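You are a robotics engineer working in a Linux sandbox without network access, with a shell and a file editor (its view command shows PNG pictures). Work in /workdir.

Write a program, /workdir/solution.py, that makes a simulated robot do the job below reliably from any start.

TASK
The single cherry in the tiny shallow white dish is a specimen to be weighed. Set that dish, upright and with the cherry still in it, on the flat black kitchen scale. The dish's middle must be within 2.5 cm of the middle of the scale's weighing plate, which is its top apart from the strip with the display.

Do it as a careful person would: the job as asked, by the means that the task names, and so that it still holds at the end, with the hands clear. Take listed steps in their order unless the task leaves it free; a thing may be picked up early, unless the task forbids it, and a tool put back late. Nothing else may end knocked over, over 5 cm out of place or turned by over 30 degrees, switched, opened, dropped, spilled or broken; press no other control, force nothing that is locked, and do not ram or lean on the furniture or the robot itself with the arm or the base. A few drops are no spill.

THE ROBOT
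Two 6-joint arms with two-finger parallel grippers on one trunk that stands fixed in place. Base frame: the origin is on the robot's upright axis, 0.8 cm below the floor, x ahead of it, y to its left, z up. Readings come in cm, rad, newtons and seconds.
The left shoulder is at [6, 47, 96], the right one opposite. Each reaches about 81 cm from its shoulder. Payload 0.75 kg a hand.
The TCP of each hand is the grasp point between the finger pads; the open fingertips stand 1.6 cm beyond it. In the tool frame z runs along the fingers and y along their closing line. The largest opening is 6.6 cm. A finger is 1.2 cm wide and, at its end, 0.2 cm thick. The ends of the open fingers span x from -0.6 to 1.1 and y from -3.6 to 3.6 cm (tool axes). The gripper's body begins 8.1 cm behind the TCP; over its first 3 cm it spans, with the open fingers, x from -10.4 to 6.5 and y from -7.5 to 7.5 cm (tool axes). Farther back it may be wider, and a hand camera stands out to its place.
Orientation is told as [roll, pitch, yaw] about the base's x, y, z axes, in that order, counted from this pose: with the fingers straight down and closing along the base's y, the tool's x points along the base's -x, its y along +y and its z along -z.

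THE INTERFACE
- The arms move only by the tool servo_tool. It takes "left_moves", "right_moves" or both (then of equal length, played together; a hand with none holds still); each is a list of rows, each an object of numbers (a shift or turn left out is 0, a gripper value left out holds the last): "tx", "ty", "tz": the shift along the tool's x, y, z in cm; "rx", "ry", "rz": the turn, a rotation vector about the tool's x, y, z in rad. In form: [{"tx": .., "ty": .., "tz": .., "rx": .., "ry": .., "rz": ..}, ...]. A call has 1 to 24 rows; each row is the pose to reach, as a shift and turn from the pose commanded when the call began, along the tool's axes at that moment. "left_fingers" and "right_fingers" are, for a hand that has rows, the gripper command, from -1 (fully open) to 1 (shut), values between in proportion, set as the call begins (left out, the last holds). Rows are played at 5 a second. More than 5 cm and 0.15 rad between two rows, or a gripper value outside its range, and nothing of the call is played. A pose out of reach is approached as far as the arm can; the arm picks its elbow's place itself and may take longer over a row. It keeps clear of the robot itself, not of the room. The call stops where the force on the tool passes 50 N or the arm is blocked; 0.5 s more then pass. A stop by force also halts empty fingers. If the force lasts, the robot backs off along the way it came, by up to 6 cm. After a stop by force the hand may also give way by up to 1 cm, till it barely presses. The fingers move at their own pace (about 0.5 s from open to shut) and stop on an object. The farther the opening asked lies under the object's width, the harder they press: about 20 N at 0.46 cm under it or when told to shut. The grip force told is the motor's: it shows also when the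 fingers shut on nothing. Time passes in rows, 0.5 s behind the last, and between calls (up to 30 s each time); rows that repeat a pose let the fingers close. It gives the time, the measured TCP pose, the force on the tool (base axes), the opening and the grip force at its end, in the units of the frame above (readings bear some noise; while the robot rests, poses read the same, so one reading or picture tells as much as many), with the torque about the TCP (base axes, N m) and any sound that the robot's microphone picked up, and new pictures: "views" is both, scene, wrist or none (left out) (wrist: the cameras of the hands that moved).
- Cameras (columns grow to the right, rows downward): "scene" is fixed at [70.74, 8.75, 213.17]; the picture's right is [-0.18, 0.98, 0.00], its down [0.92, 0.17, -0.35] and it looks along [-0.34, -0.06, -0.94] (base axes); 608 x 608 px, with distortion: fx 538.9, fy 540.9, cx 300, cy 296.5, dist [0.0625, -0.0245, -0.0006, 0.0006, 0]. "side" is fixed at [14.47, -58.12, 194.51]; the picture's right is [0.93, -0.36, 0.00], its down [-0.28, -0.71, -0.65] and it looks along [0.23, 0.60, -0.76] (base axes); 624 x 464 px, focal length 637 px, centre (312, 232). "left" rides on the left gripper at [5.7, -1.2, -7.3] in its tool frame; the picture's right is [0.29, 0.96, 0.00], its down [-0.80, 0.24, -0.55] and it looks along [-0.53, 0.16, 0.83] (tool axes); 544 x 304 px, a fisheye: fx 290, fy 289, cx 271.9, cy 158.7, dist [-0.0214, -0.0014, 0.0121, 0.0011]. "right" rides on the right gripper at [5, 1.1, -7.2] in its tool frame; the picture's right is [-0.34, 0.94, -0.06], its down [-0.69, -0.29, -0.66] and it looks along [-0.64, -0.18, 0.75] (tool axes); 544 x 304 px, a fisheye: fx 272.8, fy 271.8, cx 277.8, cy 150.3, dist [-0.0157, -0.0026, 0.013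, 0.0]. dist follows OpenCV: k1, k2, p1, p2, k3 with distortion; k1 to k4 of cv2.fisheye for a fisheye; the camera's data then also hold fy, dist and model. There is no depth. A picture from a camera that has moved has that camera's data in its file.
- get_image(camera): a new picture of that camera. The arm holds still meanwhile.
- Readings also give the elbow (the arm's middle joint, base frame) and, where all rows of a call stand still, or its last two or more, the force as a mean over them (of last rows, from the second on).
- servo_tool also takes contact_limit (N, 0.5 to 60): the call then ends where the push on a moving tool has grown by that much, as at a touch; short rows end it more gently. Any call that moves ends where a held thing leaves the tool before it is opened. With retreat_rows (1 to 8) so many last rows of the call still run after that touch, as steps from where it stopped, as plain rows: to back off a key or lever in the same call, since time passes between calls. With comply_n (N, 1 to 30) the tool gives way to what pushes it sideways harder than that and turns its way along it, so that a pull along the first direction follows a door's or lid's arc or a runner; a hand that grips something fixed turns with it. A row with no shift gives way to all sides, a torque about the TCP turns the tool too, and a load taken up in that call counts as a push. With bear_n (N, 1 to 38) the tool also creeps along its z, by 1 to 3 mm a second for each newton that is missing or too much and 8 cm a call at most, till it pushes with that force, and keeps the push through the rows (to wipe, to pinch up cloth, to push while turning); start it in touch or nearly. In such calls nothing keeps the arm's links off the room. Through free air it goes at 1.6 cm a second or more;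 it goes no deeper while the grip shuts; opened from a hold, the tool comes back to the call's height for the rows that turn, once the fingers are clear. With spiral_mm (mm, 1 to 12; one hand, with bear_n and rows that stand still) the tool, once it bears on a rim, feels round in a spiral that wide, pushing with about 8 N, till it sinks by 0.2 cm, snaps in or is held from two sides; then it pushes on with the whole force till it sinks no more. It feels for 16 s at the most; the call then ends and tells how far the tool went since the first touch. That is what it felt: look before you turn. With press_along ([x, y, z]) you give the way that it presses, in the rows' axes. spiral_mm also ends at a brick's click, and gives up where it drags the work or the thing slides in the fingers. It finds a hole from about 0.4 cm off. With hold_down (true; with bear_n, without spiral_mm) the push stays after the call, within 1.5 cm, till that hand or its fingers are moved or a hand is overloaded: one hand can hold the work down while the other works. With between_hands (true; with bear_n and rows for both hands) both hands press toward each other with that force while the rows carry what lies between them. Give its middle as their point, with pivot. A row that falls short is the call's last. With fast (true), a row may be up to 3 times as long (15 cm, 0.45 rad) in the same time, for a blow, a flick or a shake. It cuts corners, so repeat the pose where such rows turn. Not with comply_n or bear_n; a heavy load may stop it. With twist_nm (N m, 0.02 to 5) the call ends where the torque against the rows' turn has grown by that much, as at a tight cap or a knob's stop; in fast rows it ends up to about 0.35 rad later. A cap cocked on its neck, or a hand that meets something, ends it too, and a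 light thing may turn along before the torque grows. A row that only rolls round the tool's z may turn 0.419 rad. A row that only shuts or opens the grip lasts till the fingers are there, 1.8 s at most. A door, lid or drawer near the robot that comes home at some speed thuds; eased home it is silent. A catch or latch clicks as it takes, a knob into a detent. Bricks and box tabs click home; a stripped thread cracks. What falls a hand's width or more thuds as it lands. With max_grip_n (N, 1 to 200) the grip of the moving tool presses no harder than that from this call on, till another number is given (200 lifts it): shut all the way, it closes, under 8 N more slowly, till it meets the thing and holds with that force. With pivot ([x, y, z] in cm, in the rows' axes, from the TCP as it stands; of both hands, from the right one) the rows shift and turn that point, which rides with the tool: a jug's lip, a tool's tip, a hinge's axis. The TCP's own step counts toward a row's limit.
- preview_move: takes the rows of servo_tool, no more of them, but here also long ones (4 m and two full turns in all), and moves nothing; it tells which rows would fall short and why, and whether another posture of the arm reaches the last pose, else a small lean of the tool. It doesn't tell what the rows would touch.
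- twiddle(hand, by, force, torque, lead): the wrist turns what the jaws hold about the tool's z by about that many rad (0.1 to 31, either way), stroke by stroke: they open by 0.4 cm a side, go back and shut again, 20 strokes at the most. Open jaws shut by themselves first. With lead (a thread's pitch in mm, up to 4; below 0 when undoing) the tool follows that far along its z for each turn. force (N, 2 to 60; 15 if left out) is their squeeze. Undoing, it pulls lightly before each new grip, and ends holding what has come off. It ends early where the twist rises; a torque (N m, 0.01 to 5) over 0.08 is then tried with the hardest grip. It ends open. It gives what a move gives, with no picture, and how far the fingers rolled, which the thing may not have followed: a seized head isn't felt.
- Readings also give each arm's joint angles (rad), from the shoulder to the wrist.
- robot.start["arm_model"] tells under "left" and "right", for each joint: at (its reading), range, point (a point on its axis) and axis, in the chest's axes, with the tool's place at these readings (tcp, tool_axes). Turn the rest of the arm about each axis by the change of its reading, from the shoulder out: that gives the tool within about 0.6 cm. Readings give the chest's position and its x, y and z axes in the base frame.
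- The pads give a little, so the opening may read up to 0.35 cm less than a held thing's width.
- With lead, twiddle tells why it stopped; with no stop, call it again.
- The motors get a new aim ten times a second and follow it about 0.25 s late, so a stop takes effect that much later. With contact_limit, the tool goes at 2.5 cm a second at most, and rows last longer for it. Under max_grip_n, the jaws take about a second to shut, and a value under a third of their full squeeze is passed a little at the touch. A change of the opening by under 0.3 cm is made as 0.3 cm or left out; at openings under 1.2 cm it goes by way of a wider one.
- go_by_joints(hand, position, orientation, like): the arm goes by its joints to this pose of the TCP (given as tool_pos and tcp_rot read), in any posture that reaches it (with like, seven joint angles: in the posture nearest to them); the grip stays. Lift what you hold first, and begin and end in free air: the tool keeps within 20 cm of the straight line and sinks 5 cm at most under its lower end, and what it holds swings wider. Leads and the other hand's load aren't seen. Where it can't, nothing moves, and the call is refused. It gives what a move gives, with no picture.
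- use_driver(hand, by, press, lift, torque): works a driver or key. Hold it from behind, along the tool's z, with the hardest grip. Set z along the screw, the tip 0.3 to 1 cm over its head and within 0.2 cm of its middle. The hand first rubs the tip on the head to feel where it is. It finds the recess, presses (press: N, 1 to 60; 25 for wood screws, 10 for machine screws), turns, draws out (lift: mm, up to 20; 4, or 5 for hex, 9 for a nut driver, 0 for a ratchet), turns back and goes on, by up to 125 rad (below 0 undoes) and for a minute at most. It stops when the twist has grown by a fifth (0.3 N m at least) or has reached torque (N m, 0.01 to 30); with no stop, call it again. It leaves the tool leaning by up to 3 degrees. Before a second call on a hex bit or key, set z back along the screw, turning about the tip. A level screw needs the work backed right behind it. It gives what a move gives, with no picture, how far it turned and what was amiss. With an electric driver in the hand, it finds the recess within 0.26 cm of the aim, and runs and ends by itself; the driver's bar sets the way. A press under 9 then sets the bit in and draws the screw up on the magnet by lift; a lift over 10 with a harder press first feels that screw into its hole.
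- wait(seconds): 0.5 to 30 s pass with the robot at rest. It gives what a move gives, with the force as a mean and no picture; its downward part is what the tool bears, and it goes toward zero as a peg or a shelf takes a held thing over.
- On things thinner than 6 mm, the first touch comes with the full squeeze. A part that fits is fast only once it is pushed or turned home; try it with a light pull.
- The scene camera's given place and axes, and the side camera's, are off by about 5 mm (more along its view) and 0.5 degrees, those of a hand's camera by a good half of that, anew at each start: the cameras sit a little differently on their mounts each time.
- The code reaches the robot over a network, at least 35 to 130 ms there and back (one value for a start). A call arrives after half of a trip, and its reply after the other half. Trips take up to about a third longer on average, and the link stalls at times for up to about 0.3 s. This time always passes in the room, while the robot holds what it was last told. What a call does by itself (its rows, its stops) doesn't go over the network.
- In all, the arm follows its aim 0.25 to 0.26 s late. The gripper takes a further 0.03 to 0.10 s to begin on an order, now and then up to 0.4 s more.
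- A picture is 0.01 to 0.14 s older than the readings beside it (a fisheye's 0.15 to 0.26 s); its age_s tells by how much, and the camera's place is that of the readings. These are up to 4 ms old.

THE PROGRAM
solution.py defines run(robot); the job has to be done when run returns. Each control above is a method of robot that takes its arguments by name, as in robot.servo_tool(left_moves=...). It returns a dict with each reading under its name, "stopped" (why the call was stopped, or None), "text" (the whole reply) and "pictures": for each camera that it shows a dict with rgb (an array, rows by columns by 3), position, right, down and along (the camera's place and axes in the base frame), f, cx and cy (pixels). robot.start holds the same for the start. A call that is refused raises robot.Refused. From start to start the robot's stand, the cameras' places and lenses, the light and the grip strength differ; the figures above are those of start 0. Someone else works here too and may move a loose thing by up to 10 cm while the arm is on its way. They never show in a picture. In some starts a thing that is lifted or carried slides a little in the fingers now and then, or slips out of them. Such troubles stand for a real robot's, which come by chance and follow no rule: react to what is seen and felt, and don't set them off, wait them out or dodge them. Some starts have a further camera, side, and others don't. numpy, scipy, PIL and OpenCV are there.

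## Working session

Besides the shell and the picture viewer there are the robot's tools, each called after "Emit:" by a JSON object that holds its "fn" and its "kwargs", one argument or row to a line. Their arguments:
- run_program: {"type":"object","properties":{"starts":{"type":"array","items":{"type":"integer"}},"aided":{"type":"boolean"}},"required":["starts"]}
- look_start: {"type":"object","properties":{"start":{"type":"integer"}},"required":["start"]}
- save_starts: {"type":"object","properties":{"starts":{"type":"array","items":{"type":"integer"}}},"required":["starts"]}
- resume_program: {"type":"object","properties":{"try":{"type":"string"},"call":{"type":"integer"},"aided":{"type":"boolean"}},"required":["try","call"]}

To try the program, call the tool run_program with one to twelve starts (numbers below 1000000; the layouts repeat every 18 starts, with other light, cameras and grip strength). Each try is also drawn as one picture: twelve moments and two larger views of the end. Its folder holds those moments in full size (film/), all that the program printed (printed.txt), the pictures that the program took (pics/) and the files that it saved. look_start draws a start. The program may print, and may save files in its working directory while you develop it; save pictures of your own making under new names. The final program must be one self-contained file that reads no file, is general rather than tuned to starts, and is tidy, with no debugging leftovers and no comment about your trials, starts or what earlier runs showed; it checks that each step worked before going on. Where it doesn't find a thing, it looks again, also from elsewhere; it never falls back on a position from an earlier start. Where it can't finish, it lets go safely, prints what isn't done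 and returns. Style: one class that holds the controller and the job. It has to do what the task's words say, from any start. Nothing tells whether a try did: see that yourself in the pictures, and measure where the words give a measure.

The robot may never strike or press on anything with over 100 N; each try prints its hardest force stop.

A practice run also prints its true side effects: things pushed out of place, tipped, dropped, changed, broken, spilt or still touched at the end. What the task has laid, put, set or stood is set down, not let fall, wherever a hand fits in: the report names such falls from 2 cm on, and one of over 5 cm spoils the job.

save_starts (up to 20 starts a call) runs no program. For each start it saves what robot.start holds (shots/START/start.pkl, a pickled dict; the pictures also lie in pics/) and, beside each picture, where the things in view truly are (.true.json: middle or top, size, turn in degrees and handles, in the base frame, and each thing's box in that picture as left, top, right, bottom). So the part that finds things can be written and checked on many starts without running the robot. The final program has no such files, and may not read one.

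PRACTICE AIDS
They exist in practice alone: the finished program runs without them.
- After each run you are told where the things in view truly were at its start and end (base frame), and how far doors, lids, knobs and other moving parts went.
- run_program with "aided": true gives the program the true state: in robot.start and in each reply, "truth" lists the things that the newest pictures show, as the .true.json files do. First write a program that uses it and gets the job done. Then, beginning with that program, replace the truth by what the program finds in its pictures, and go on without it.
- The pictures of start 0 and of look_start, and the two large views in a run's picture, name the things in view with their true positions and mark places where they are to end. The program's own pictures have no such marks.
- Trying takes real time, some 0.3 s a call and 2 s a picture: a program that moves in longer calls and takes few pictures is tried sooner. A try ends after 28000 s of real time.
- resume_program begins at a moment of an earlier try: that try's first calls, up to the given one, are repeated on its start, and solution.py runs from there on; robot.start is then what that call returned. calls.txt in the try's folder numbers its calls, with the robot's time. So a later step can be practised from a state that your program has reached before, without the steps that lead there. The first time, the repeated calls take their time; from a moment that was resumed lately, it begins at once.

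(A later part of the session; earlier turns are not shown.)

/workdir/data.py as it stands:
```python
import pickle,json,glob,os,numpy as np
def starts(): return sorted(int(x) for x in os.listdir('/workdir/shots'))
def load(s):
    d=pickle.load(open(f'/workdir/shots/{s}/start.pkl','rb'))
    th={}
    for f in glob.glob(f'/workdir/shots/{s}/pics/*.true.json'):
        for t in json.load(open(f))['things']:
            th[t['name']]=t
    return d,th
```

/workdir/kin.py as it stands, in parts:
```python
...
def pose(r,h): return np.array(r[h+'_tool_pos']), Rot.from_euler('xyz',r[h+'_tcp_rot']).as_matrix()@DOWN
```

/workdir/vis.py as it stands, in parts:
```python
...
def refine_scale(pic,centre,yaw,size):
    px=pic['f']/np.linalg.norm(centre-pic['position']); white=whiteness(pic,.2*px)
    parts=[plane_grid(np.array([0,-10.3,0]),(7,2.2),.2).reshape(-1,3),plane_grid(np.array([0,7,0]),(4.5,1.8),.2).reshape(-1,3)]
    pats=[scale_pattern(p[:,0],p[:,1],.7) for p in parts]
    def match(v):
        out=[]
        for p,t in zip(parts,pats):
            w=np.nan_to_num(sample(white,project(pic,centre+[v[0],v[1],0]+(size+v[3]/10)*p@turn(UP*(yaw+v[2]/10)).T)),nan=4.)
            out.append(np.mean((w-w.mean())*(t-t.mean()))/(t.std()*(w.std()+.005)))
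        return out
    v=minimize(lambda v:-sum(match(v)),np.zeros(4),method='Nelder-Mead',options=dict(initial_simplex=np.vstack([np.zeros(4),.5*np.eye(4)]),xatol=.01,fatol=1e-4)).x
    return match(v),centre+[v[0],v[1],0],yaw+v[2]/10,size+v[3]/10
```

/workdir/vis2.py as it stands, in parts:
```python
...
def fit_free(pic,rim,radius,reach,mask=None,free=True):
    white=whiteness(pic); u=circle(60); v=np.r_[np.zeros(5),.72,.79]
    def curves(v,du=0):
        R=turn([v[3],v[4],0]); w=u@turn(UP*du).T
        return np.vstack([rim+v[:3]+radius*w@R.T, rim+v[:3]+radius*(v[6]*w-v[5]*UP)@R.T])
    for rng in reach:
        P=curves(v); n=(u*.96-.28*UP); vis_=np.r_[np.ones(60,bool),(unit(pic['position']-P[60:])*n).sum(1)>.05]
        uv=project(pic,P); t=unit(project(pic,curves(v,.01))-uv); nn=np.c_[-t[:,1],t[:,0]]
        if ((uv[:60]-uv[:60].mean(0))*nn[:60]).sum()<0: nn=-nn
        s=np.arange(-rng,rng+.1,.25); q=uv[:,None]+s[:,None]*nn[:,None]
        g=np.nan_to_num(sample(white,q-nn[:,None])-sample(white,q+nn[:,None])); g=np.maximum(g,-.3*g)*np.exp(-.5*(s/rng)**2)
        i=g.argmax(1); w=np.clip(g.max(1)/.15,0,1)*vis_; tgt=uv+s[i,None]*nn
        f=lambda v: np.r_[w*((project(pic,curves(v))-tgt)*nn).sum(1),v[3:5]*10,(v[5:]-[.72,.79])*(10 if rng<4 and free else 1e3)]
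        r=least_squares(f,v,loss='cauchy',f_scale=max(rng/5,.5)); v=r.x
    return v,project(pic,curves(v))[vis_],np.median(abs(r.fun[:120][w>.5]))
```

View /workdir/pics/sheet.png

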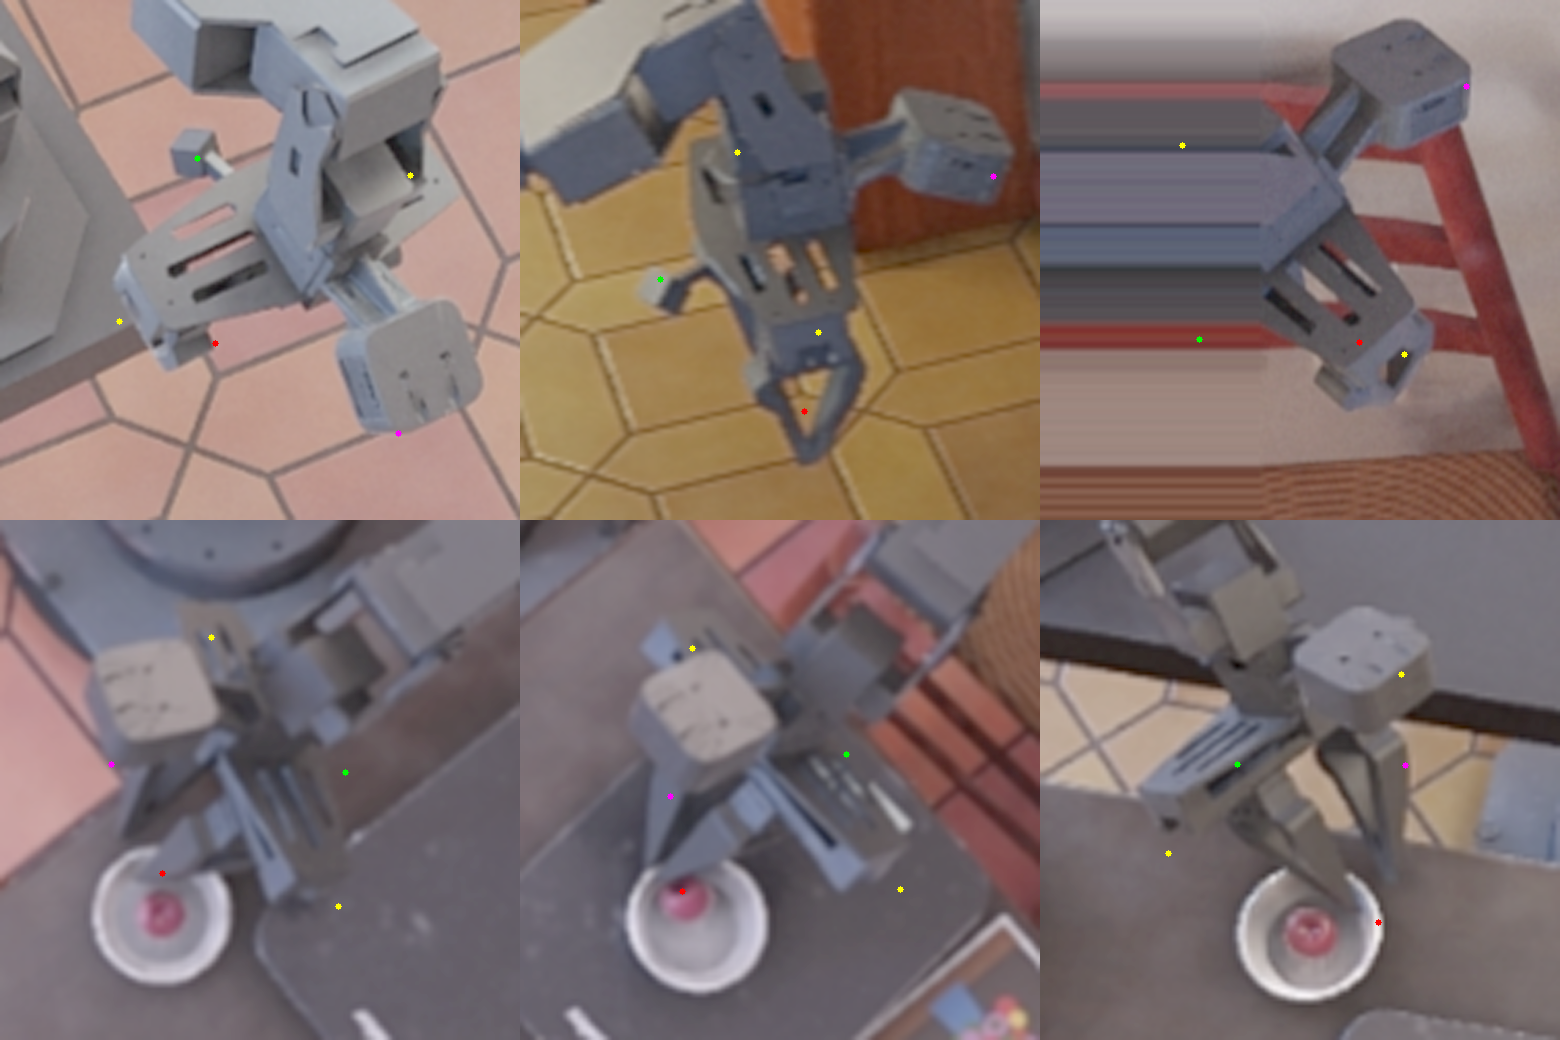

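```bash
cd /workdir; cat > part1.py <<'E'
"""Set the tiny dish, with its cherry, on the middle of the kitchen scale's weighing plate.

The dish is wider than the jaws, so it is pinched by its wall. A fixed camera finds the things,
the hand's camera guides the fingers, and the fixed camera checks the result. Where no single arm
reaches both dish and plate, one arm first sets the dish down within reach of the other.
Lengths are in cm, angles in rad, places in the base frame.
"""
import itertools
from types import SimpleNamespace as Record

import cv2
import numpy as np
from scipy.optimize import least_squares, minimize
from scipy.spatial.transform import Rotation

AHEAD, LEFT, UP = np.eye(3)

# The arms. Joints: swing, shoulder, elbow, forearm roll, wrist pitch, wrist roll.
SHOULDERS = {"left": np.array([6.0, 47.0, 96.0]), "right": np.array([6.0, -47.0, 96.0])}
UPPER_ARM, FOREARM, HAND = 30.585, 30.0, 19.98
FINGERS_DOWN = np.diag([-1.0, 1.0, -1.0])
FINGERS_AHEAD = np.array([-UP, LEFT, AHEAD]).T
FOLDED = [-1.85, 1.33, 0.0, 1.87, 0.0]
LONGEST_STRETCH = 60.25
FINGER_CORNER = np.array([0.6, 0.0, 1.6])
HAND_BALLS = np.array([[2, 7.2, -8.7, 0.9], [2, -7.2, -8.7, 0.9], [3.2, 3.5, -9, 0.9],
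                       [3.2, -3.5, -9, 0.9], [1.5, 4, -6.5, 1.2], [1.5, -4, -6.5, 1.2],
                       [0.5, 1.9, -2, 0.7], [0.5, -1.9, -2, 0.7], [0, 0, -13, 3.5],
                       [0, 0, -19, 4]])
WIDE_OPEN, AJAR, SHUT = 6.6, 2.4, 0.0

# The dish, in rim radii.
DISH_HEIGHT, DISH_FOOT, DISH_DEPTH = 0.715, 0.795, 0.59
FLARE = np.arctan((1 - DISH_FOOT) / DISH_HEIGHT)

# Nominal measures, to be multiplied by the size that is seen. The scale's own frame has its
# origin in the middle of the weighing plate and the display towards -y.
DISH_RADIUS = 3.27
SCALE_THICKNESS = 1.85
SCALE_BODY = (0.0, -1.83, 8.75, 11.3)
SCALE_MARKS = [(0, -10.7, 3.1, 1.28, 1), (0, -10.7, 1.8, 0.8, -0.3), (0, 7.35, 2.15, 0.35, 0.8),
               (5.65, -10.65, 0.35, 0.4, 0.5)]
SCALE_PATCHES = [(0, -10.3, 7, 2.2), (0, 7, 4.5, 1.8)]
PLATE_HEIGHT = 104.3


# ---------------------------------------------------------------- geometry

def norm(v):
    return np.linalg.norm(v, axis=-1)


def unit(v):
    return v / np.maximum(norm(v), 1e-9)[..., None]


def turn(vectors):
    """Rotation matrices of rotation vectors."""
    flat = Rotation.from_rotvec(np.reshape(vectors, (-1, 3))).as_matrix()
    return flat.reshape(np.shape(vectors) + (3,))


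def about(axis, angles):
    return turn(np.multiply.outer(angles, axis))


def turn_vector(matrix):
    return Rotation.from_matrix(matrix).as_rotvec()


def lean_of(axis):
    """The rotation vector that tips the vertical onto this axis."""
    return unit(np.cross(UP, axis)) * np.arccos(np.clip(axis[2], -1, 1))


def heading(angles):
    return np.stack([np.cos(angles), np.sin(angles), 0 * angles], -1)


def bearing(v):
    return np.arctan2(v[..., 1], v[..., 0])


def circle(count):
    return heading(np.arange(count) * 2 * np.pi / count)


def steps(half, step):
    count = int(np.ceil(half / step - 1e-6))
    return np.arange(-count, count + 1) * step


def level_grid(centre, half_x, half_y, step):
    x, y = np.meshgrid(steps(half_x, step), steps(half_y, step))
    return np.stack([x, y, 0 * x], -1) + centre


def outside_box(points, x, y, half_x, half_y):
    """Signed level distance from a rectangle."""
    over = abs(points[..., :2] - [x, y]) - [half_x, half_y]
    return norm(np.maximum(over, 0)) + np.minimum(over.max(-1), 0)


def outside_scale(points, scale):
    local = (points - scale.middle) @ about(UP, scale.yaw) / scale.size
    return outside_box(local, *SCALE_BODY) * scale.size


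def tool_pose(hand, joints):
    upper = about(UP, joints[0]) @ about(LEFT, joints[1])
    fore = upper @ about(LEFT, joints[2])
    axes = fore @ Rotation.from_euler("XYX", joints[3:]).as_matrix() @ FINGERS_AHEAD
    wrist = SHOULDERS[hand] + UPPER_ARM * upper[:, 0] + FOREARM * fore[:, 0]
    return wrist + HAND * axes[:, 2], axes


def arm_joints(hand, place, axes):
    wrist = place - HAND * axes[:, 2] - SHOULDERS[hand]
    cosine = (wrist @ wrist - UPPER_ARM ** 2 - FOREARM ** 2) / (2 * UPPER_ARM * FOREARM)
    elbow = np.arccos(np.clip(cosine, -1, 0.997))
    shoulder = -np.arcsin(unit(wrist)[2]) - np.arctan2(FOREARM * np.sin(elbow),
                                                       UPPER_ARM + FOREARM * np.cos(elbow))
    fore = about(UP, bearing(wrist)) @ about(LEFT, shoulder + elbow)
    rest = Rotation.from_matrix(fore.T @ axes @ FINGERS_AHEAD.T).as_euler("XYX")
    return np.array([bearing(wrist), shoulder, elbow, *rest])


def wall_pinch(radius, side, lean):
    """A grip on the dish's left (1) or right (-1) wall, with the fingers leaning ahead along it.

    Gives the tool's axes and its place from the middle of the rim.
    """
    tipped = about(AHEAD, -side * FLARE)
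    axes = tipped @ about(LEFT, -lean) @ FINGERS_DOWN
    depth = DISH_DEPTH * radius - 0.35
    ahead = (depth * np.tan(lean + 0.2) - 1.2 * np.cos(lean)) / 2
    corner = side * (radius - 0.22) * LEFT - depth * tipped[:, 2] + ahead * AHEAD
    return Record(side=side, lean=lean, axes=axes, offset=corner - axes @ FINGER_CORNER)


# ---------------------------------------------------------------- pictures

def project(pic, points):
    local = (points - pic["position"]) @ np.array([pic["right"], pic["down"], pic["along"]]).T
    x, y, z = np.moveaxis(local, -1, 0)
    k = pic.get("dist")
    if pic.get("model") == "fisheye":
        r = np.hypot(x, y) + 1e-9
        angle = np.arctan2(r, z)
        gain = angle * np.polyval([*k[::-1], 1], angle * angle) / r
        x, y = x * gain, y * gain
    else:
        x, y = x / np.maximum(z, 1), y / np.maximum(z, 1)
        if k is not None:
            r2 = np.minimum(x * x + y * y, 1.5)
            gain = 1 + r2 * (k[0] + r2 * (k[1] + r2 * k[4]))
            x, y = (x * gain + 2 * k[2] * x * y + k[3] * (r2 + 2 * x * x),
                    y * gain + 2 * k[3] * x * y + k[2] * (r2 + 2 * y * y))
    return np.stack([pic["cx"] + pic["f"] * x, pic["cy"] + pic.get("fy", pic["f"]) * y], -1)


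def pixels_per_cm(pic, point):
    return pic["f"] / norm(point - pic["position"])


def at_height(pic, point, height):
    """Slides a point along its line of sight to a height; also tells how sizes grow by that."""
    eye = pic["position"]
    growth = (height - eye[2]) / (point[2] - eye[2])
    return eye + (point - eye) * growth, growth


def sample(image, pixels):
    """Values at (column, row) places, NaN outside the picture."""
    places = np.float32(pixels).reshape(-1, pixels.shape[-2], 2)
    values = cv2.remap(image, places, None, cv2.INTER_LINEAR, borderValue=(np.nan,) * 4)
    return values.reshape(pixels.shape[:-1] + image.shape[2:])


def log_colours(pic, blur):
    return np.log(cv2.GaussianBlur(np.float32(pic["rgb"]), (0, 0), blur) + 8)


def whiteness(pic, blur):
    return log_colours(pic, blur)[..., 1:].mean(2)


def redness(pic):
    colours = log_colours(pic, 0.8)
    return colours[..., 0] - colours[..., 1]


def peaks(score, grid, count, apart):
    """Indices of the highest scores that lie some way apart."""
    score = score.copy()
    for _ in range(count):
        index = np.unravel_index(score.argmax(), score.shape)
        yield index
        score[norm(grid - grid[index]) < apart] = -np.inf


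def scale_pattern(points, softness):
    return sum(mark[4] * np.clip(0.5 - outside_box(points, *mark[:4]) / softness, 0, 1)
               for mark in SCALE_MARKS)


def scale_matcher(pic, near):
    """Gives a function that tells how well a scale's display and logo match the picture."""
    white = whiteness(pic, 0.2 * pixels_per_cm(pic, near))
    patches = [level_grid([x, y, 0], *half, 0.2).reshape(-1, 3) for x, y, *half in SCALE_PATCHES]
    patterns = [scale_pattern(patch, 0.7) for patch in patches]

    def match(scale):
        fits = []
        for patch, pattern in zip(patches, patterns):
            points = scale.middle + scale.size * patch @ about(UP, scale.yaw).T
            seen = sample(white, project(pic, points))
            seen = np.nan_to_num(seen, nan=np.median(np.nan_to_num(seen)))
            fits.append(np.cov(seen, pattern)[0, 1] / (pattern.std() * (seen.std() + 0.005)))
        return np.array(fits)

    return match


def find_scale(pic, height):
    """Searches the level plane at this height for the scale's display and logo."""
    step, centre = 0.6, np.array([50.0, 0.0, height])
    grid, window = level_grid(centre, 45, 105, step), level_grid(np.zeros(3), 15.6, 15.6, step)
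    view = sample(whiteness(pic, 0.3 * pixels_per_cm(pic, centre)), project(pic, grid))
    ground = cv2.medianBlur(np.uint8(np.nan_to_num(view, nan=4.0) * 45), 15) / np.float32(45)
    view = np.clip(np.nan_to_num(view - ground), -0.3, 1.2)
    poses = list(itertools.product(np.radians(np.arange(0, 360, 4)), np.arange(0.78, 1.2, 0.08)))
    best, which = np.zeros(view.shape), np.zeros(view.shape, int)
    for number, (yaw, size) in enumerate(poses):
        local = window @ about(UP, yaw) / size
        top = np.float32(outside_box(local, *SCALE_BODY) < -0.7)
        pattern = np.float32(scale_pattern(local, 0.9)) * top
        energy = np.sqrt(abs(cv2.filter2D(view * view, -1, top)) + 0.002 * top.sum())
        score = 1.0
        for end in (local[..., 1] < 0, local[..., 1] > 0):
            kernel = (pattern - pattern[end].sum() / top[end].sum()) * top * end
            score *= np.maximum(cv2.filter2D(view, -1, kernel / np.linalg.norm(kernel)), 0) / energy
        which[score > best] = number
        best = np.maximum(best, score)

    match, found = scale_matcher(pic, centre), []
    for index in peaks(best, grid, 4, 3.0):
        def varied(v, middle=grid[index], pose=poses[which[index]]):
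            return Record(middle=middle + [v[0], v[1], 0], yaw=pose[0] + v[2] / 10,
                          size=pose[1] + v[3] / 10)

        options = dict(initial_simplex=0.5 * np.eye(5, 4), xatol=0.01, fatol=1e-4)
        found.append(varied(minimize(lambda v: -match(varied(v)).sum(), np.zeros(4),
                                     method="Nelder-Mead", options=options).x))
    scale = max(found, key=lambda s: match(s).sum())
    return scale if match(scale).sum() > 1.68 else None


def find_rings(pic, grid, radii, count):
    """White rings, best with something red inside, on a level grid: (score, middle, radius)."""
    step, pixels = grid[0, 1, 0] - grid[0, 0, 0], project(pic, grid)
    white, red = sample(whiteness(pic, 3 * step), pixels), sample(redness(pic), pixels)
    rows, columns = white.shape

    def around(view, radius):
        pad = int(radius / step) + 1
        wide = np.pad(view, pad, constant_values=np.nan)
        shifts = np.rint(pad + circle(12) * radius / step).astype(int)
        return np.array([wide[j:j + rows, i:i + columns] for i, j, _ in shifts])

    best, size = np.zeros(white.shape), np.full(white.shape, radii[0])
    for radius in radii:
        ground = np.fmin(around(white, 1.2 * radius), around(white, 1.65 * radius) + 0.15)
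        contrast = np.sort(np.nan_to_num(around(white, 0.87 * radius) - ground), 0)[1:6].mean(0)
        k = max(int(0.4 * radius / step), 1)
        fruit = cv2.dilate(cv2.blur(np.nan_to_num(red), (k, k)), np.ones((2 * k - 1, 2 * k - 1)))
        fruit -= np.nan_to_num(around(red, 0.87 * radius)).mean(0)
        score = np.minimum(contrast, 0.8 + 0.2 * contrast) * (0.5 + np.clip(fruit, 0, 0.5))
        size[score > best] = radius
        best = np.maximum(best, score)
    return [(best[i], grid[i], size[i]) for i in peaks(best, grid, count, 1.6 * radii[0])]


def dish_edges(pic, dish):
    """The dish's visible edges: points in rim radii from its middle, pixels, outward normals."""
    frame = turn(lean_of(dish.axis))
    eye = (pic["position"] - dish.rim) @ frame / dish.radius
    rim = circle(48)
    foot, along = DISH_FOOT * rim - DISH_HEIGHT * UP, np.cross(UP, rim)
    grazing = (1 + np.tan(FLARE) * eye[2]) / max(norm(eye[:2]), 1e-6)
    near = rim @ heading(bearing(eye)) > grazing
    shown = np.where(near, dish.radius * pixels_per_cm(pic, dish.rim) > 30, eye[2] > 0)
    points, tangents = [rim[shown], foot[near]], [along[shown], along[near]]
    if abs(grazing) < 0.8:
        for way in (-1, 1):
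            top = heading(bearing(eye) + way * np.arccos(grazing))
            rise = (1 - DISH_FOOT) * top + DISH_HEIGHT * UP
            points.append(top - np.linspace(0.15, 0.85, 5)[:, None] * rise)
            tangents.append(np.tile(way * rise, (5, 1)))
    points, tangents = np.vstack(points) @ frame.T, np.vstack(tangents) @ frame.T
    pixels = project(pic, dish.rim + dish.radius * points)
    run = unit(project(pic, dish.rim + dish.radius * (points + 0.01 * tangents)) - pixels)
    return points, pixels, run[:, ::-1] * [-1, 1]


def edge_support(slope, normals):
    """From 0 to 1: how well brightness slopes speak for edges that are darker on the outside."""
    size = norm(slope) + 1e-9
    facing = np.nan_to_num(-(slope * normals).sum(-1) / size)
    return np.nan_to_num(size / (size + 0.02)) * facing ** 6 * np.where(facing > 0, 1, 0.5)


def snap_dish(pic, grey, dish, shift, tilt):
    """Draws a dish whose outline is nearly right, once shifted in the picture, onto the edges."""
    axis = dish.axis
    for span in (5, 3, 2):
        points, pixels, normals = dish_edges(pic, dish)
        offsets = steps(min(span, 0.2 * dish.radius * pixels_per_cm(pic, dish.rim)), 0.2)
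        across = normals[:, None]
        lines = (pixels + shift)[:, None] + offsets[:, None] * across
        drop = np.nan_to_num(sample(grey, lines - across) - sample(grey, lines + across))
        drop = np.maximum(drop, -0.4 * drop) * np.exp(-0.3 * (offsets / span) ** 2)
        edges = lines[np.arange(len(lines)), drop.argmax(1)]
        weights = np.nan_to_num(np.clip(8 * drop.max(1) / sample(grey, edges), 0, 1))

        def misfit(v):
            tipped = turn(v[3:])
            outline = project(pic, dish.rim + v[:3] + dish.radius * points @ tipped.T)
            return np.r_[weights * ((outline - edges) * normals).sum(1), 0.01 * v[:3],
                         0.3 * (tipped @ dish.axis - axis) / (tilt + 1e-3), 100 * v[3:] @ axis]

        v = least_squares(misfit, np.zeros(6), loss="soft_l1", f_scale=0.3, x_scale="jac",
                          max_nfev=12).x
        dish = Record(rim=dish.rim + v[:3], axis=turn(v[3:]) @ dish.axis, radius=dish.radius)
        shift = 0
    return dish


def fit_dish(pic, guess, spread, depth, tilt):
    """Finds the dish's outline near a guess; its quality tells how much of the outline is seen.

    The search goes so far across the view (spread), along it (depth) and from the axis (tilt).
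    """
    white = whiteness(pic, 0.8)
    slope = np.stack(np.gradient(white)[::-1], -1)
    sight, zoom = guess.rim - pic["position"], pixels_per_cm(pic, guess.rim)
    reach = int(spread * zoom) + 1
    slack = np.clip(0.08 * guess.radius * zoom, 1, 3)
    pad, block = 2 * reach + 1, np.ones((2 * int(slack) + 1,) * 2)
    maps = [np.pad(cv2.blur(cv2.dilate(np.float32(edge_support(slope, n[:2])), block), (3, 3)), pad)
            for n in circle(16)]

    step = 1.7 * slack / (guess.radius * zoom)
    tilts, trials = steps(max(tilt - step / 2, 0), step), []
    for farther, *tip in itertools.product(steps(depth / norm(sight), step), tilts, tilts):
        dish = Record(rim=pic["position"] + sight * np.exp(farther), radius=guess.radius,
                      axis=turn([*tip, 0]) @ guess.axis)
        _, pixels, normals = dish_edges(pic, dish)
        corners = np.clip(np.rint(pixels) + pad - reach, 0, np.add(white.shape[::-1], pad))
        sectors = np.rint(bearing(normals) * 8 / np.pi).astype(int) % 16
        votes = sum(maps[k][j:j + pad, i:i + pad] for k, (i, j) in zip(sectors, np.int32(corners)))
        _, most, _, where = cv2.minMaxLoc(votes)
        trials.append((most / len(pixels), dish, np.subtract(where, reach)))

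    fits = []
    for _, dish, shift in sorted(trials, key=lambda trial: -trial[0])[:6]:
        dish = snap_dish(pic, np.exp(white), dish, shift, tilt)
        _, pixels, normals = dish_edges(pic, dish)
        dish.quality = edge_support(sample(slope, pixels), normals).mean()
        if abs(norm(dish.rim - pic["position"]) - norm(sight)) > 1.5 * depth:
            dish.quality = 0.0
        fits.append(dish)
    return max(fits, key=lambda fit: fit.quality)


def find_cherry(pic, dish):
    """The cherry's level offset from the dish's middle, or None if it is not seen in it."""
    red, middle = redness(pic), dish.rim - 0.2 * dish.radius * dish.axis
    spots = level_grid(np.zeros(3), 0.8, 0.8, 0.05).reshape(-1, 3)
    spots = dish.radius * spots[norm(spots) < 0.8]
    china = np.nan_to_num(sample(red, project(pic, dish.rim + 0.93 * dish.radius * circle(24))))
    excess = np.nan_to_num(sample(red, project(pic, middle + spots))) - np.median(china)
    fruit = excess > max(0.3, 0.5 * np.percentile(excess, 97))
    return spots[fruit].mean(0) if 0.05 < fruit.mean() < 0.55 else None


def find_dish(pic, scale):
    """Looks for the dish on the scale and on the table round it."""
    radius = DISH_RADIUS * scale.size
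    on_plate = scale.middle[2] + DISH_HEIGHT * radius
    on_table = on_plate - SCALE_THICKNESS * scale.size
    grid = level_grid([*scale.middle[:2], on_table], 45, 45, 0.3)
    found = []
    for _, rim, seen in find_rings(pic, grid, radius * np.array([0.92, 1, 1.08]), 4):
        dish = fit_dish(pic, Record(rim=rim, axis=UP, radius=seen), 0.8, 10, 0)
        raised = outside_scale(at_height(pic, dish.rim, on_plate)[0], scale) < 0
        dish.rim, growth = at_height(pic, dish.rim, on_plate if raised else on_table)
        dish.radius *= growth
        dish.cherry = find_cherry(pic, dish)
        if dish.quality > 0.65 and abs(dish.radius / radius - 1) < 0.15:
            found.append(dish)
    return max(found, key=lambda d: d.quality + (d.cherry is not None), default=None)


def find_bowls(pic, scale):
    """The bowls that the hand has to keep off: middle of the rim and radius of each."""
    grid = level_grid(scale.middle + 4.5 * scale.size * UP, 50, 50, 0.6)
    rings = find_rings(pic, grid, scale.size * np.arange(5.5, 10.5, 0.5), 6)
    return [(rim, radius) for score, rim, radius in rings
            if score > 0.5 and outside_scale(rim, scale) > radius / 2]
E
cat > t2.py <<'E'
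from data import *; from part1 import *; import time,sys
from multiprocessing import Pool
np.set_printoptions(precision=2,suppress=True,linewidth=200)
def one(s):
    cv2.setNumThreads(1)
    d,th=load(s); D=th['salt dish']; P=th['kitchen scale pan']; line=f'{s}'
    for cam in('scene','side'):
        pic=d['pictures'][cam]; t=time.time()
        sc=find_scale(pic,PLATE_HEIGHT); t1=time.time()-t
        if sc is None: line+=' | no scale'; continue
        e=pic['position'][2]; a=sc.size/(e-PLATE_HEIGHT)*PLATE_HEIGHT; z=a*e/(1+a)
        sc.middle,g=at_height(pic,sc.middle,P['top'][2]); sc.size*=g
        rim=np.r_[D['centre'][:2],D['foot_top_z'][1]]
        di=find_dish(pic,sc); b=find_bowls(pic,sc)
        line+=f' | dz{z-P["top"][2]:.1f} e{norm(sc.middle-P["top"]):.1f} b{len(b)}'
        line+=' no dish' if di is None else f' q{di.quality:.2f} rel{norm(di.rim-rim-sc.middle+P["top"]):.1f} r{di.radius/sc.size:.2f} c{-1 if di.cherry is None else norm(di.cherry):.1f}'
    return line+(f' t{t1:.1f} {time.time()-t:.1f}' if s<2 else '')
if __name__=='__main__':
    for l in Pool(2).imap(one,[int(a) for a in sys.argv[1:]] or starts()): print(l)
E
OMP_NUM_THREADS=1 OPENBLAS_NUM_THREADS=1 python3 t2.py
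```

```text
0 | dz-0.1 e1.0 b3 q0.94 rel0.2 r3.35 c0.0 | dz-0.7 e0.4 b2 q0.94 rel0.1 r3.34 c0.1 t4.1 5.9
1 | dz0.2 e0.5 b2 q0.95 rel0.1 r3.35 c0.1 | dz0.1 e0.4 b3 q0.93 rel0.1 r3.44 c0.1 t4.2 6.0
2 | dz0.0 e1.7 b3 q0.94 rel0.1 r3.39 c0.1 | dz0.8 e0.3 b2 q0.86 rel0.2 r3.31 c0.1
3 | dz-0.2 e0.2 b3 q0.96 rel0.1 r3.32 c0.0 | dz0.1 e0.3 b3 q0.94 rel0.3 r3.30 c0.1
4 | dz-0.5 e0.5 b3 q0.95 rel0.1 r3.33 c0.1 | dz-0.3 e0.1 b1 q0.94 rel0.3 r3.34 c0.0
5 | dz-0.7 e1.0 b2 q0.94 rel0.3 r3.40 c0.1 | dz-0.3 e1.3 b0 q0.94 rel0.4 r3.31 c0.2
6 | dz0.2 e0.6 b0 q0.95 rel0.2 r3.30 c0.0 | dz-0.5 e1.0 b4 q0.95 rel0.1 r3.36 c0.1
7 | dz0.3 e0.5 b2 q0.95 rel0.4 r3.35 c0.1 | dz0.3 e0.3 b3 q0.90 rel0.1 r3.36 c0.1
8 | dz-0.1 e0.8 b3 q0.94 rel0.1 r3.35 c0.1 | dz0.3 e0.5 b3 q0.94 rel0.2 r3.33 c0.0
9 | dz-0.9 e2.0 b3 q0.94 rel0.3 r3.38 c0.1 | dz-0.2 e1.1 b0 q0.93 rel0.2 r3.32 c0.5
10 | dz-0.5 e0.4 b3 q0.95 rel0.1 r3.31 c0.1 | dz0.0 e0.6 b1 q0.92 rel0.2 r3.32 c0.1
11 | dz-0.4 e1.2 b2 q0.95 rel0.2 r3.32 c0.0 | dz-0.5 e0.6 b0 q0.92 rel0.1 r3.33 c0.1
12 | dz-0.2 e0.4 b2 q0.95 rel0.1 r3.31 c0.0 | dz-0.5 e0.5 b3 q0.94 rel0.1 r3.36 c0.1
13 | dz0.3 e1.6 b3 q0.95 rel0.2 r3.32 c0.1 | dz0.1 e0.4 b0 q0.95 rel0.1 r3.34 c0.1
14 | dz0.1 e0.9 b3 q0.94 rel0.1 r3.35 c0.0 | dz-0.2 e0.7 b3 q0.84 rel0.2 r3.30 c0.2
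15 | dz-0.3 e0.7 b3 q0.93 rel0.1 r3.39 c0.1 | dz0.3 e1.0 b3 q0.90 rel0.4 r3.33 c0.1
16 | dz0.1 e0.7 b1 q0.94 rel0.2 r3.31 c0.0 | dz0.1 e0.7 b3 q0.93 rel0.1 r3.33 c0.1
17 | dz0.1 e0.4 b2 q0.94 rel0.1 r3.30 c0.0 | dz0.0 e0.5 b1 q0.91 rel0.1 r3.32 c0.0
18 | dz-0.4 e0.8 b3 q0.94 rel0.1 r3.35 c0.1 | dz-0.7 e0.4 b1 q0.87 rel0.2 r3.30 c0.1
19 | dz1.0 e1.4 b3 q0.94 rel0.3 r3.35 c0.1 | dz0.4 e0.1 b0 q0.94 rel0.0 r3.35 c0.1
20 | dz0.5 e1.1 b1 q0.94 rel0.1 r3.30 c0.0 | dz0.4 e0.5 b2 q0.94 rel0.3 r3.30 c0.1
21 | dz-0.1 e0.4 b2 q0.95 rel0.2 r3.40 c0.0 | dz-0.2 e0.8 b1 q0.93 rel0.1 r3.34 c0.1
22 | dz-0.6 e0.4 b3 q0.95 rel0.2 r3.38 c0.1 | dz-0.1 e0.8 b2 q0.95 rel0.3 r3.31 c0.1
23 | dz-0.8 e0.6 b3 q0.94 rel0.2 r3.40 c0.2 | dz-0.7 e0.8 b0 q0.92 rel0.1 r3.30 c0.1
24 | dz0.1 e1.8 b3 q0.94 rel0.3 r3.36 c0.2 | dz0.1 e0.7 b1 q0.94 rel0.3 r3.31 c0.1
25 | dz0.2 e0.6 b2 q0.94 rel0.1 r3.30 c0.1 | dz-0.1 e0.9 b2 q0.92 rel0.1 r3.33 c0.1
26 | dz-0.0 e0.8 b3 q0.94 rel0.2 r3.34 c0.0 | dz0.1 e0.6 b3 q0.90 rel0.1 r3.32 c0.1
27 | dz-0.5 e1.5 b3 q0.95 rel0.1 r3.37 c0.0 | dz-0.5 e0.9 b3 q0.95 rel0.2 r3.34 c0.1
28 | dz-0.4 e1.0 b2 q0.95 rel0.2 r3.32 c0.0 | dz0.2 e1.1 b3 q0.88 rel0.2 r3.28 c0.1
29 | dz-0.3 e0.8 b2 q0.95 rel0.2 r3.31 c0.0 | dz-0.0 e0.5 b2 q0.93 rel0.3 r3.29 c0.1
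30 | dz0.2 e1.0 b2 q0.95 rel0.2 r3.33 c0.0 | dz-0.1 e0.4 b1 q0.95 rel0.1 r3.34 c0.1
31 | dz0.4 e1.4 b3 q0.94 rel0.2 r3.34 c0.0 | dz0.1 e0.2 b0 q0.92 rel0.1 r3.32 c0.1
32 | dz-0.1 e1.3 b3 q0.95 rel0.1 r3.31 c0.1 | dz-0.3 e0.4 b3 q0.94 rel0.1 r3.33 c0.1
33 | dz-0.4 e1.2 b3 q0.95 rel0.3 r3.34 c0.0 | dz-0.6 e0.5 b3 q0.80 rel0.2 r3.25 c0.2
34 | dz0.4 e0.7 b0 q0.95 rel0.1 r3.32 c0.0 | dz0.4 e0.5 b3 q0.94 rel0.2 r3.29 c0.2
35 | dz0.1 e0.6 b3 q0.92 rel0.2 r3.31 c0.1 | dz0.2 e0.3 b1 q0.90 rel0.2 r3.30 c0.1
36 | dz-0.8 e0.3 b2 q0.95 rel0.2 r3.31 c0.0 | dz-0.4 e0.5 b2 q0.70 rel0.2 r3.29 c0.1
37 | dz0.9 e2.0 b2 q0.95 rel0.3 r3.35 c0.1 | dz0.6 e0.8 b0 q0.93 rel0.1 r3.31 c0.1
38 | dz0.1 e0.8 b3 q0.94 rel0.0 r3.36 c0.0 | dz0.3 e0.7 b2 q0.81 rel0.1 r3.32 c0.2
39 | dz-0.2 e0.9 b2 q0.95 rel0.2 r3.37 c0.1 | dz0.2 e0.6 b0 q0.92 rel0.2 r3.29 c0.0
40 | dz-0.4 e0.7 b0 q0.94 rel0.2 r3.31 c0.0 | dz-0.1 e0.6 b1 q0.94 rel0.3 r3.34 c0.1
41 | dz-1.4 e1.9 b3 q0.95 rel0.0 r3.35 c0.1 | dz-0.2 e0.2 b2 q0.95 rel0.3 r3.34 c0.1
42 | dz-0.2 e1.1 b2 q0.95 rel0.1 r3.36 c0.1 | dz0.2 e0.2 b5 q0.95 rel0.2 r3.33 c0.0
43 | dz-0.1 e0.7 b2 q0.94 rel0.2 r3.33 c0.1 | no scale
44 | dz0.2 e1.3 b2 q0.94 rel0.1 r3.31 c0.1 | dz-0.2 e0.8 b3 q0.94 rel0.1 r3.31 c0.2
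45 | dz-0.8 e0.4 b3 q0.95 rel0.1 r3.44 c0.1 | dz0.5 e2.4 b0 q0.94 rel0.5 r3.31 c0.1
46 | dz-0.2 e0.5 b3 q0.94 rel0.1 r3.33 c0.0 | dz-0.0 e0.2 b0 q0.92 rel0.2 r3.31 c0.0
47 | dz-0.3 e0.8 b3 q0.95 rel0.3 r3.33 c0.0 | dz-0.4 e0.3 b3 q0.96 rel0.2 r3.32 c0.1
48 | dz-0.4 e0.2 b3 q0.94 rel0.0 r3.34 c0.0 | dz0.1 e0.5 b0 q0.90 rel0.2 r3.36 c0.1
49 | dz0.3 e1.0 b3 q0.95 rel0.1 r3.33 c0.0 | dz0.1 e0.4 b2 q0.89 rel0.1 r3.31 c0.1
50 | dz0.4 e0.9 b2 q0.94 rel0.2 r3.36 c0.1 | dz0.2 e1.1 b3 q0.94 rel0.2 r3.31 c0.2
51 | dz-0.1 e0.4 b2 q0.94 rel0.3 r3.32 c0.0 | dz-0.7 e0.9 b2 q0.87 rel0.1 r3.31 c0.1
52 | dz0.7 e0.8 b0 q0.95 rel0.1 r3.32 c0.1 | dz0.2 e1.2 b3 q0.78 rel0.1 r3.24 c0.2
53 | dz-0.1 e0.8 b2 q0.94 rel0.1 r3.32 c0.1 | dz-0.2 e1.0 b3 q0.92 rel0.1 r3.30 c0.1
```

```bash
cd /workdir; python3 - <<'E'
s=open('part1.py').read()
s=s.replace("DISH_RADIUS = 3.27","DISH_RADIUS = 3.3")
s=s.replace("""        contrast = np.sort(np.nan_to_num(around(white, 0.87 * radius) - ground), 0)[1:6].mean(0)
""","""        contrast = np.nan_to_num(np.sort(around(white, 0.87 * radius) - ground, 0)[:5].mean(0))
""")
s+='''

def free_spots(pic, dish, scale):
    """Places near the dish where it can stand, on bare table or plate, and the room to spare."""
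    step, table = 0.25, scale.middle[2] - SCALE_THICKNESS * scale.size
    grid = level_grid([*dish.rim[:2], table], 24, 24, step)
    colours = sample(log_colours(pic, 0.15 * pixels_per_cm(pic, dish.rim)), project(pic, grid))
    from_scale = outside_scale(grid, scale)
    from_dish = np.minimum(norm(grid - at_height(pic, dish.rim, table)[0]),
                           norm((grid - dish.rim)[..., :2])) - dish.radius
    ring = (from_dish > 0.8) & (from_dish < 3) & (from_scale > 1)
    change = colours - np.nanmedian(colours[ring if ring.any() else from_scale > 1], 0)
    shade = change.mean(-1)
    bare = ((abs(shade) < 0.6) & (norm(change - shade[..., None]) < 0.15)
            & (np.hypot(*np.gradient(shade, step)) < 0.3))
    bare = (bare | (from_dish < 0.9) | (from_scale < 1.5)) & (from_scale > 0)
    bare = np.pad(cv2.medianBlur(np.uint8(bare), 3)[1:-1, 1:-1], 1)
    room = np.maximum(cv2.distanceTransform(bare, cv2.DIST_L2, 5) * step,
                      np.minimum(-from_scale, 10.5 * scale.size - norm(grid - scale.middle)))
    grid[from_scale < 0, 2] = scale.middle[2]
    grid, spare = grid[::2, ::2], room[::2, ::2] - dish.radius
    return grid[spare > 0.4], spare[spare > 0.4]
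'''
open('part1.py','w').write(s)
E
cat > t3.py <<'E'
from data import *; from part1 import *; import time,sys
from PIL import Image
from multiprocessing import Pool
def one(s):
    cv2.setNumThreads(1)
    d,th=load(s); P=th['kitchen scale pan']; pic=d['pictures']['scene']
    sc=find_scale(pic,PLATE_HEIGHT); sc.middle,g=at_height(pic,sc.middle,P['top'][2]); sc.size*=g
    di=find_dish(pic,sc); b=find_bowls(pic,sc); sp,spare=free_spots(pic,di,sc)
    c=np.r_[di.rim[:2],sc.middle[2]-1.9]; G=level_grid(c,36,36,.18)
    im=cv2.remap(pic['rgb'],np.float32(project(pic,G)),None,1); im=np.uint8(255*(im/255)**.7)
    f=lambda p: tuple(np.int32((at_height(pic,p,c[2])[0][:2]-G[0,0,:2])/.18))
    for p,x in zip(sp,spare): cv2.circle(im,f(p),1,(0,255,0) if x>.8 else (255,255,0),-1)
    for p,r in b: cv2.circle(im,f(p),int(r/.18),(0,0,255),2)
    cv2.putText(im,str(s),(5,25),0,.8,(255,255,0),2)
    return im[:400,:400]
if __name__=='__main__':
    ims=Pool(2).map(one,[6,24,42,13,31,49,20,34,40,52,15,33])
    Image.fromarray(np.vstack([np.hstack(ims[i:i+4]) for i in range(0,len(ims),4)])).save('pics/sheet.png')
E
OMP_NUM_THREADS=1 OPENBLAS_NUM_THREADS=1 python3 t3.py
```

```text
(no output)
```

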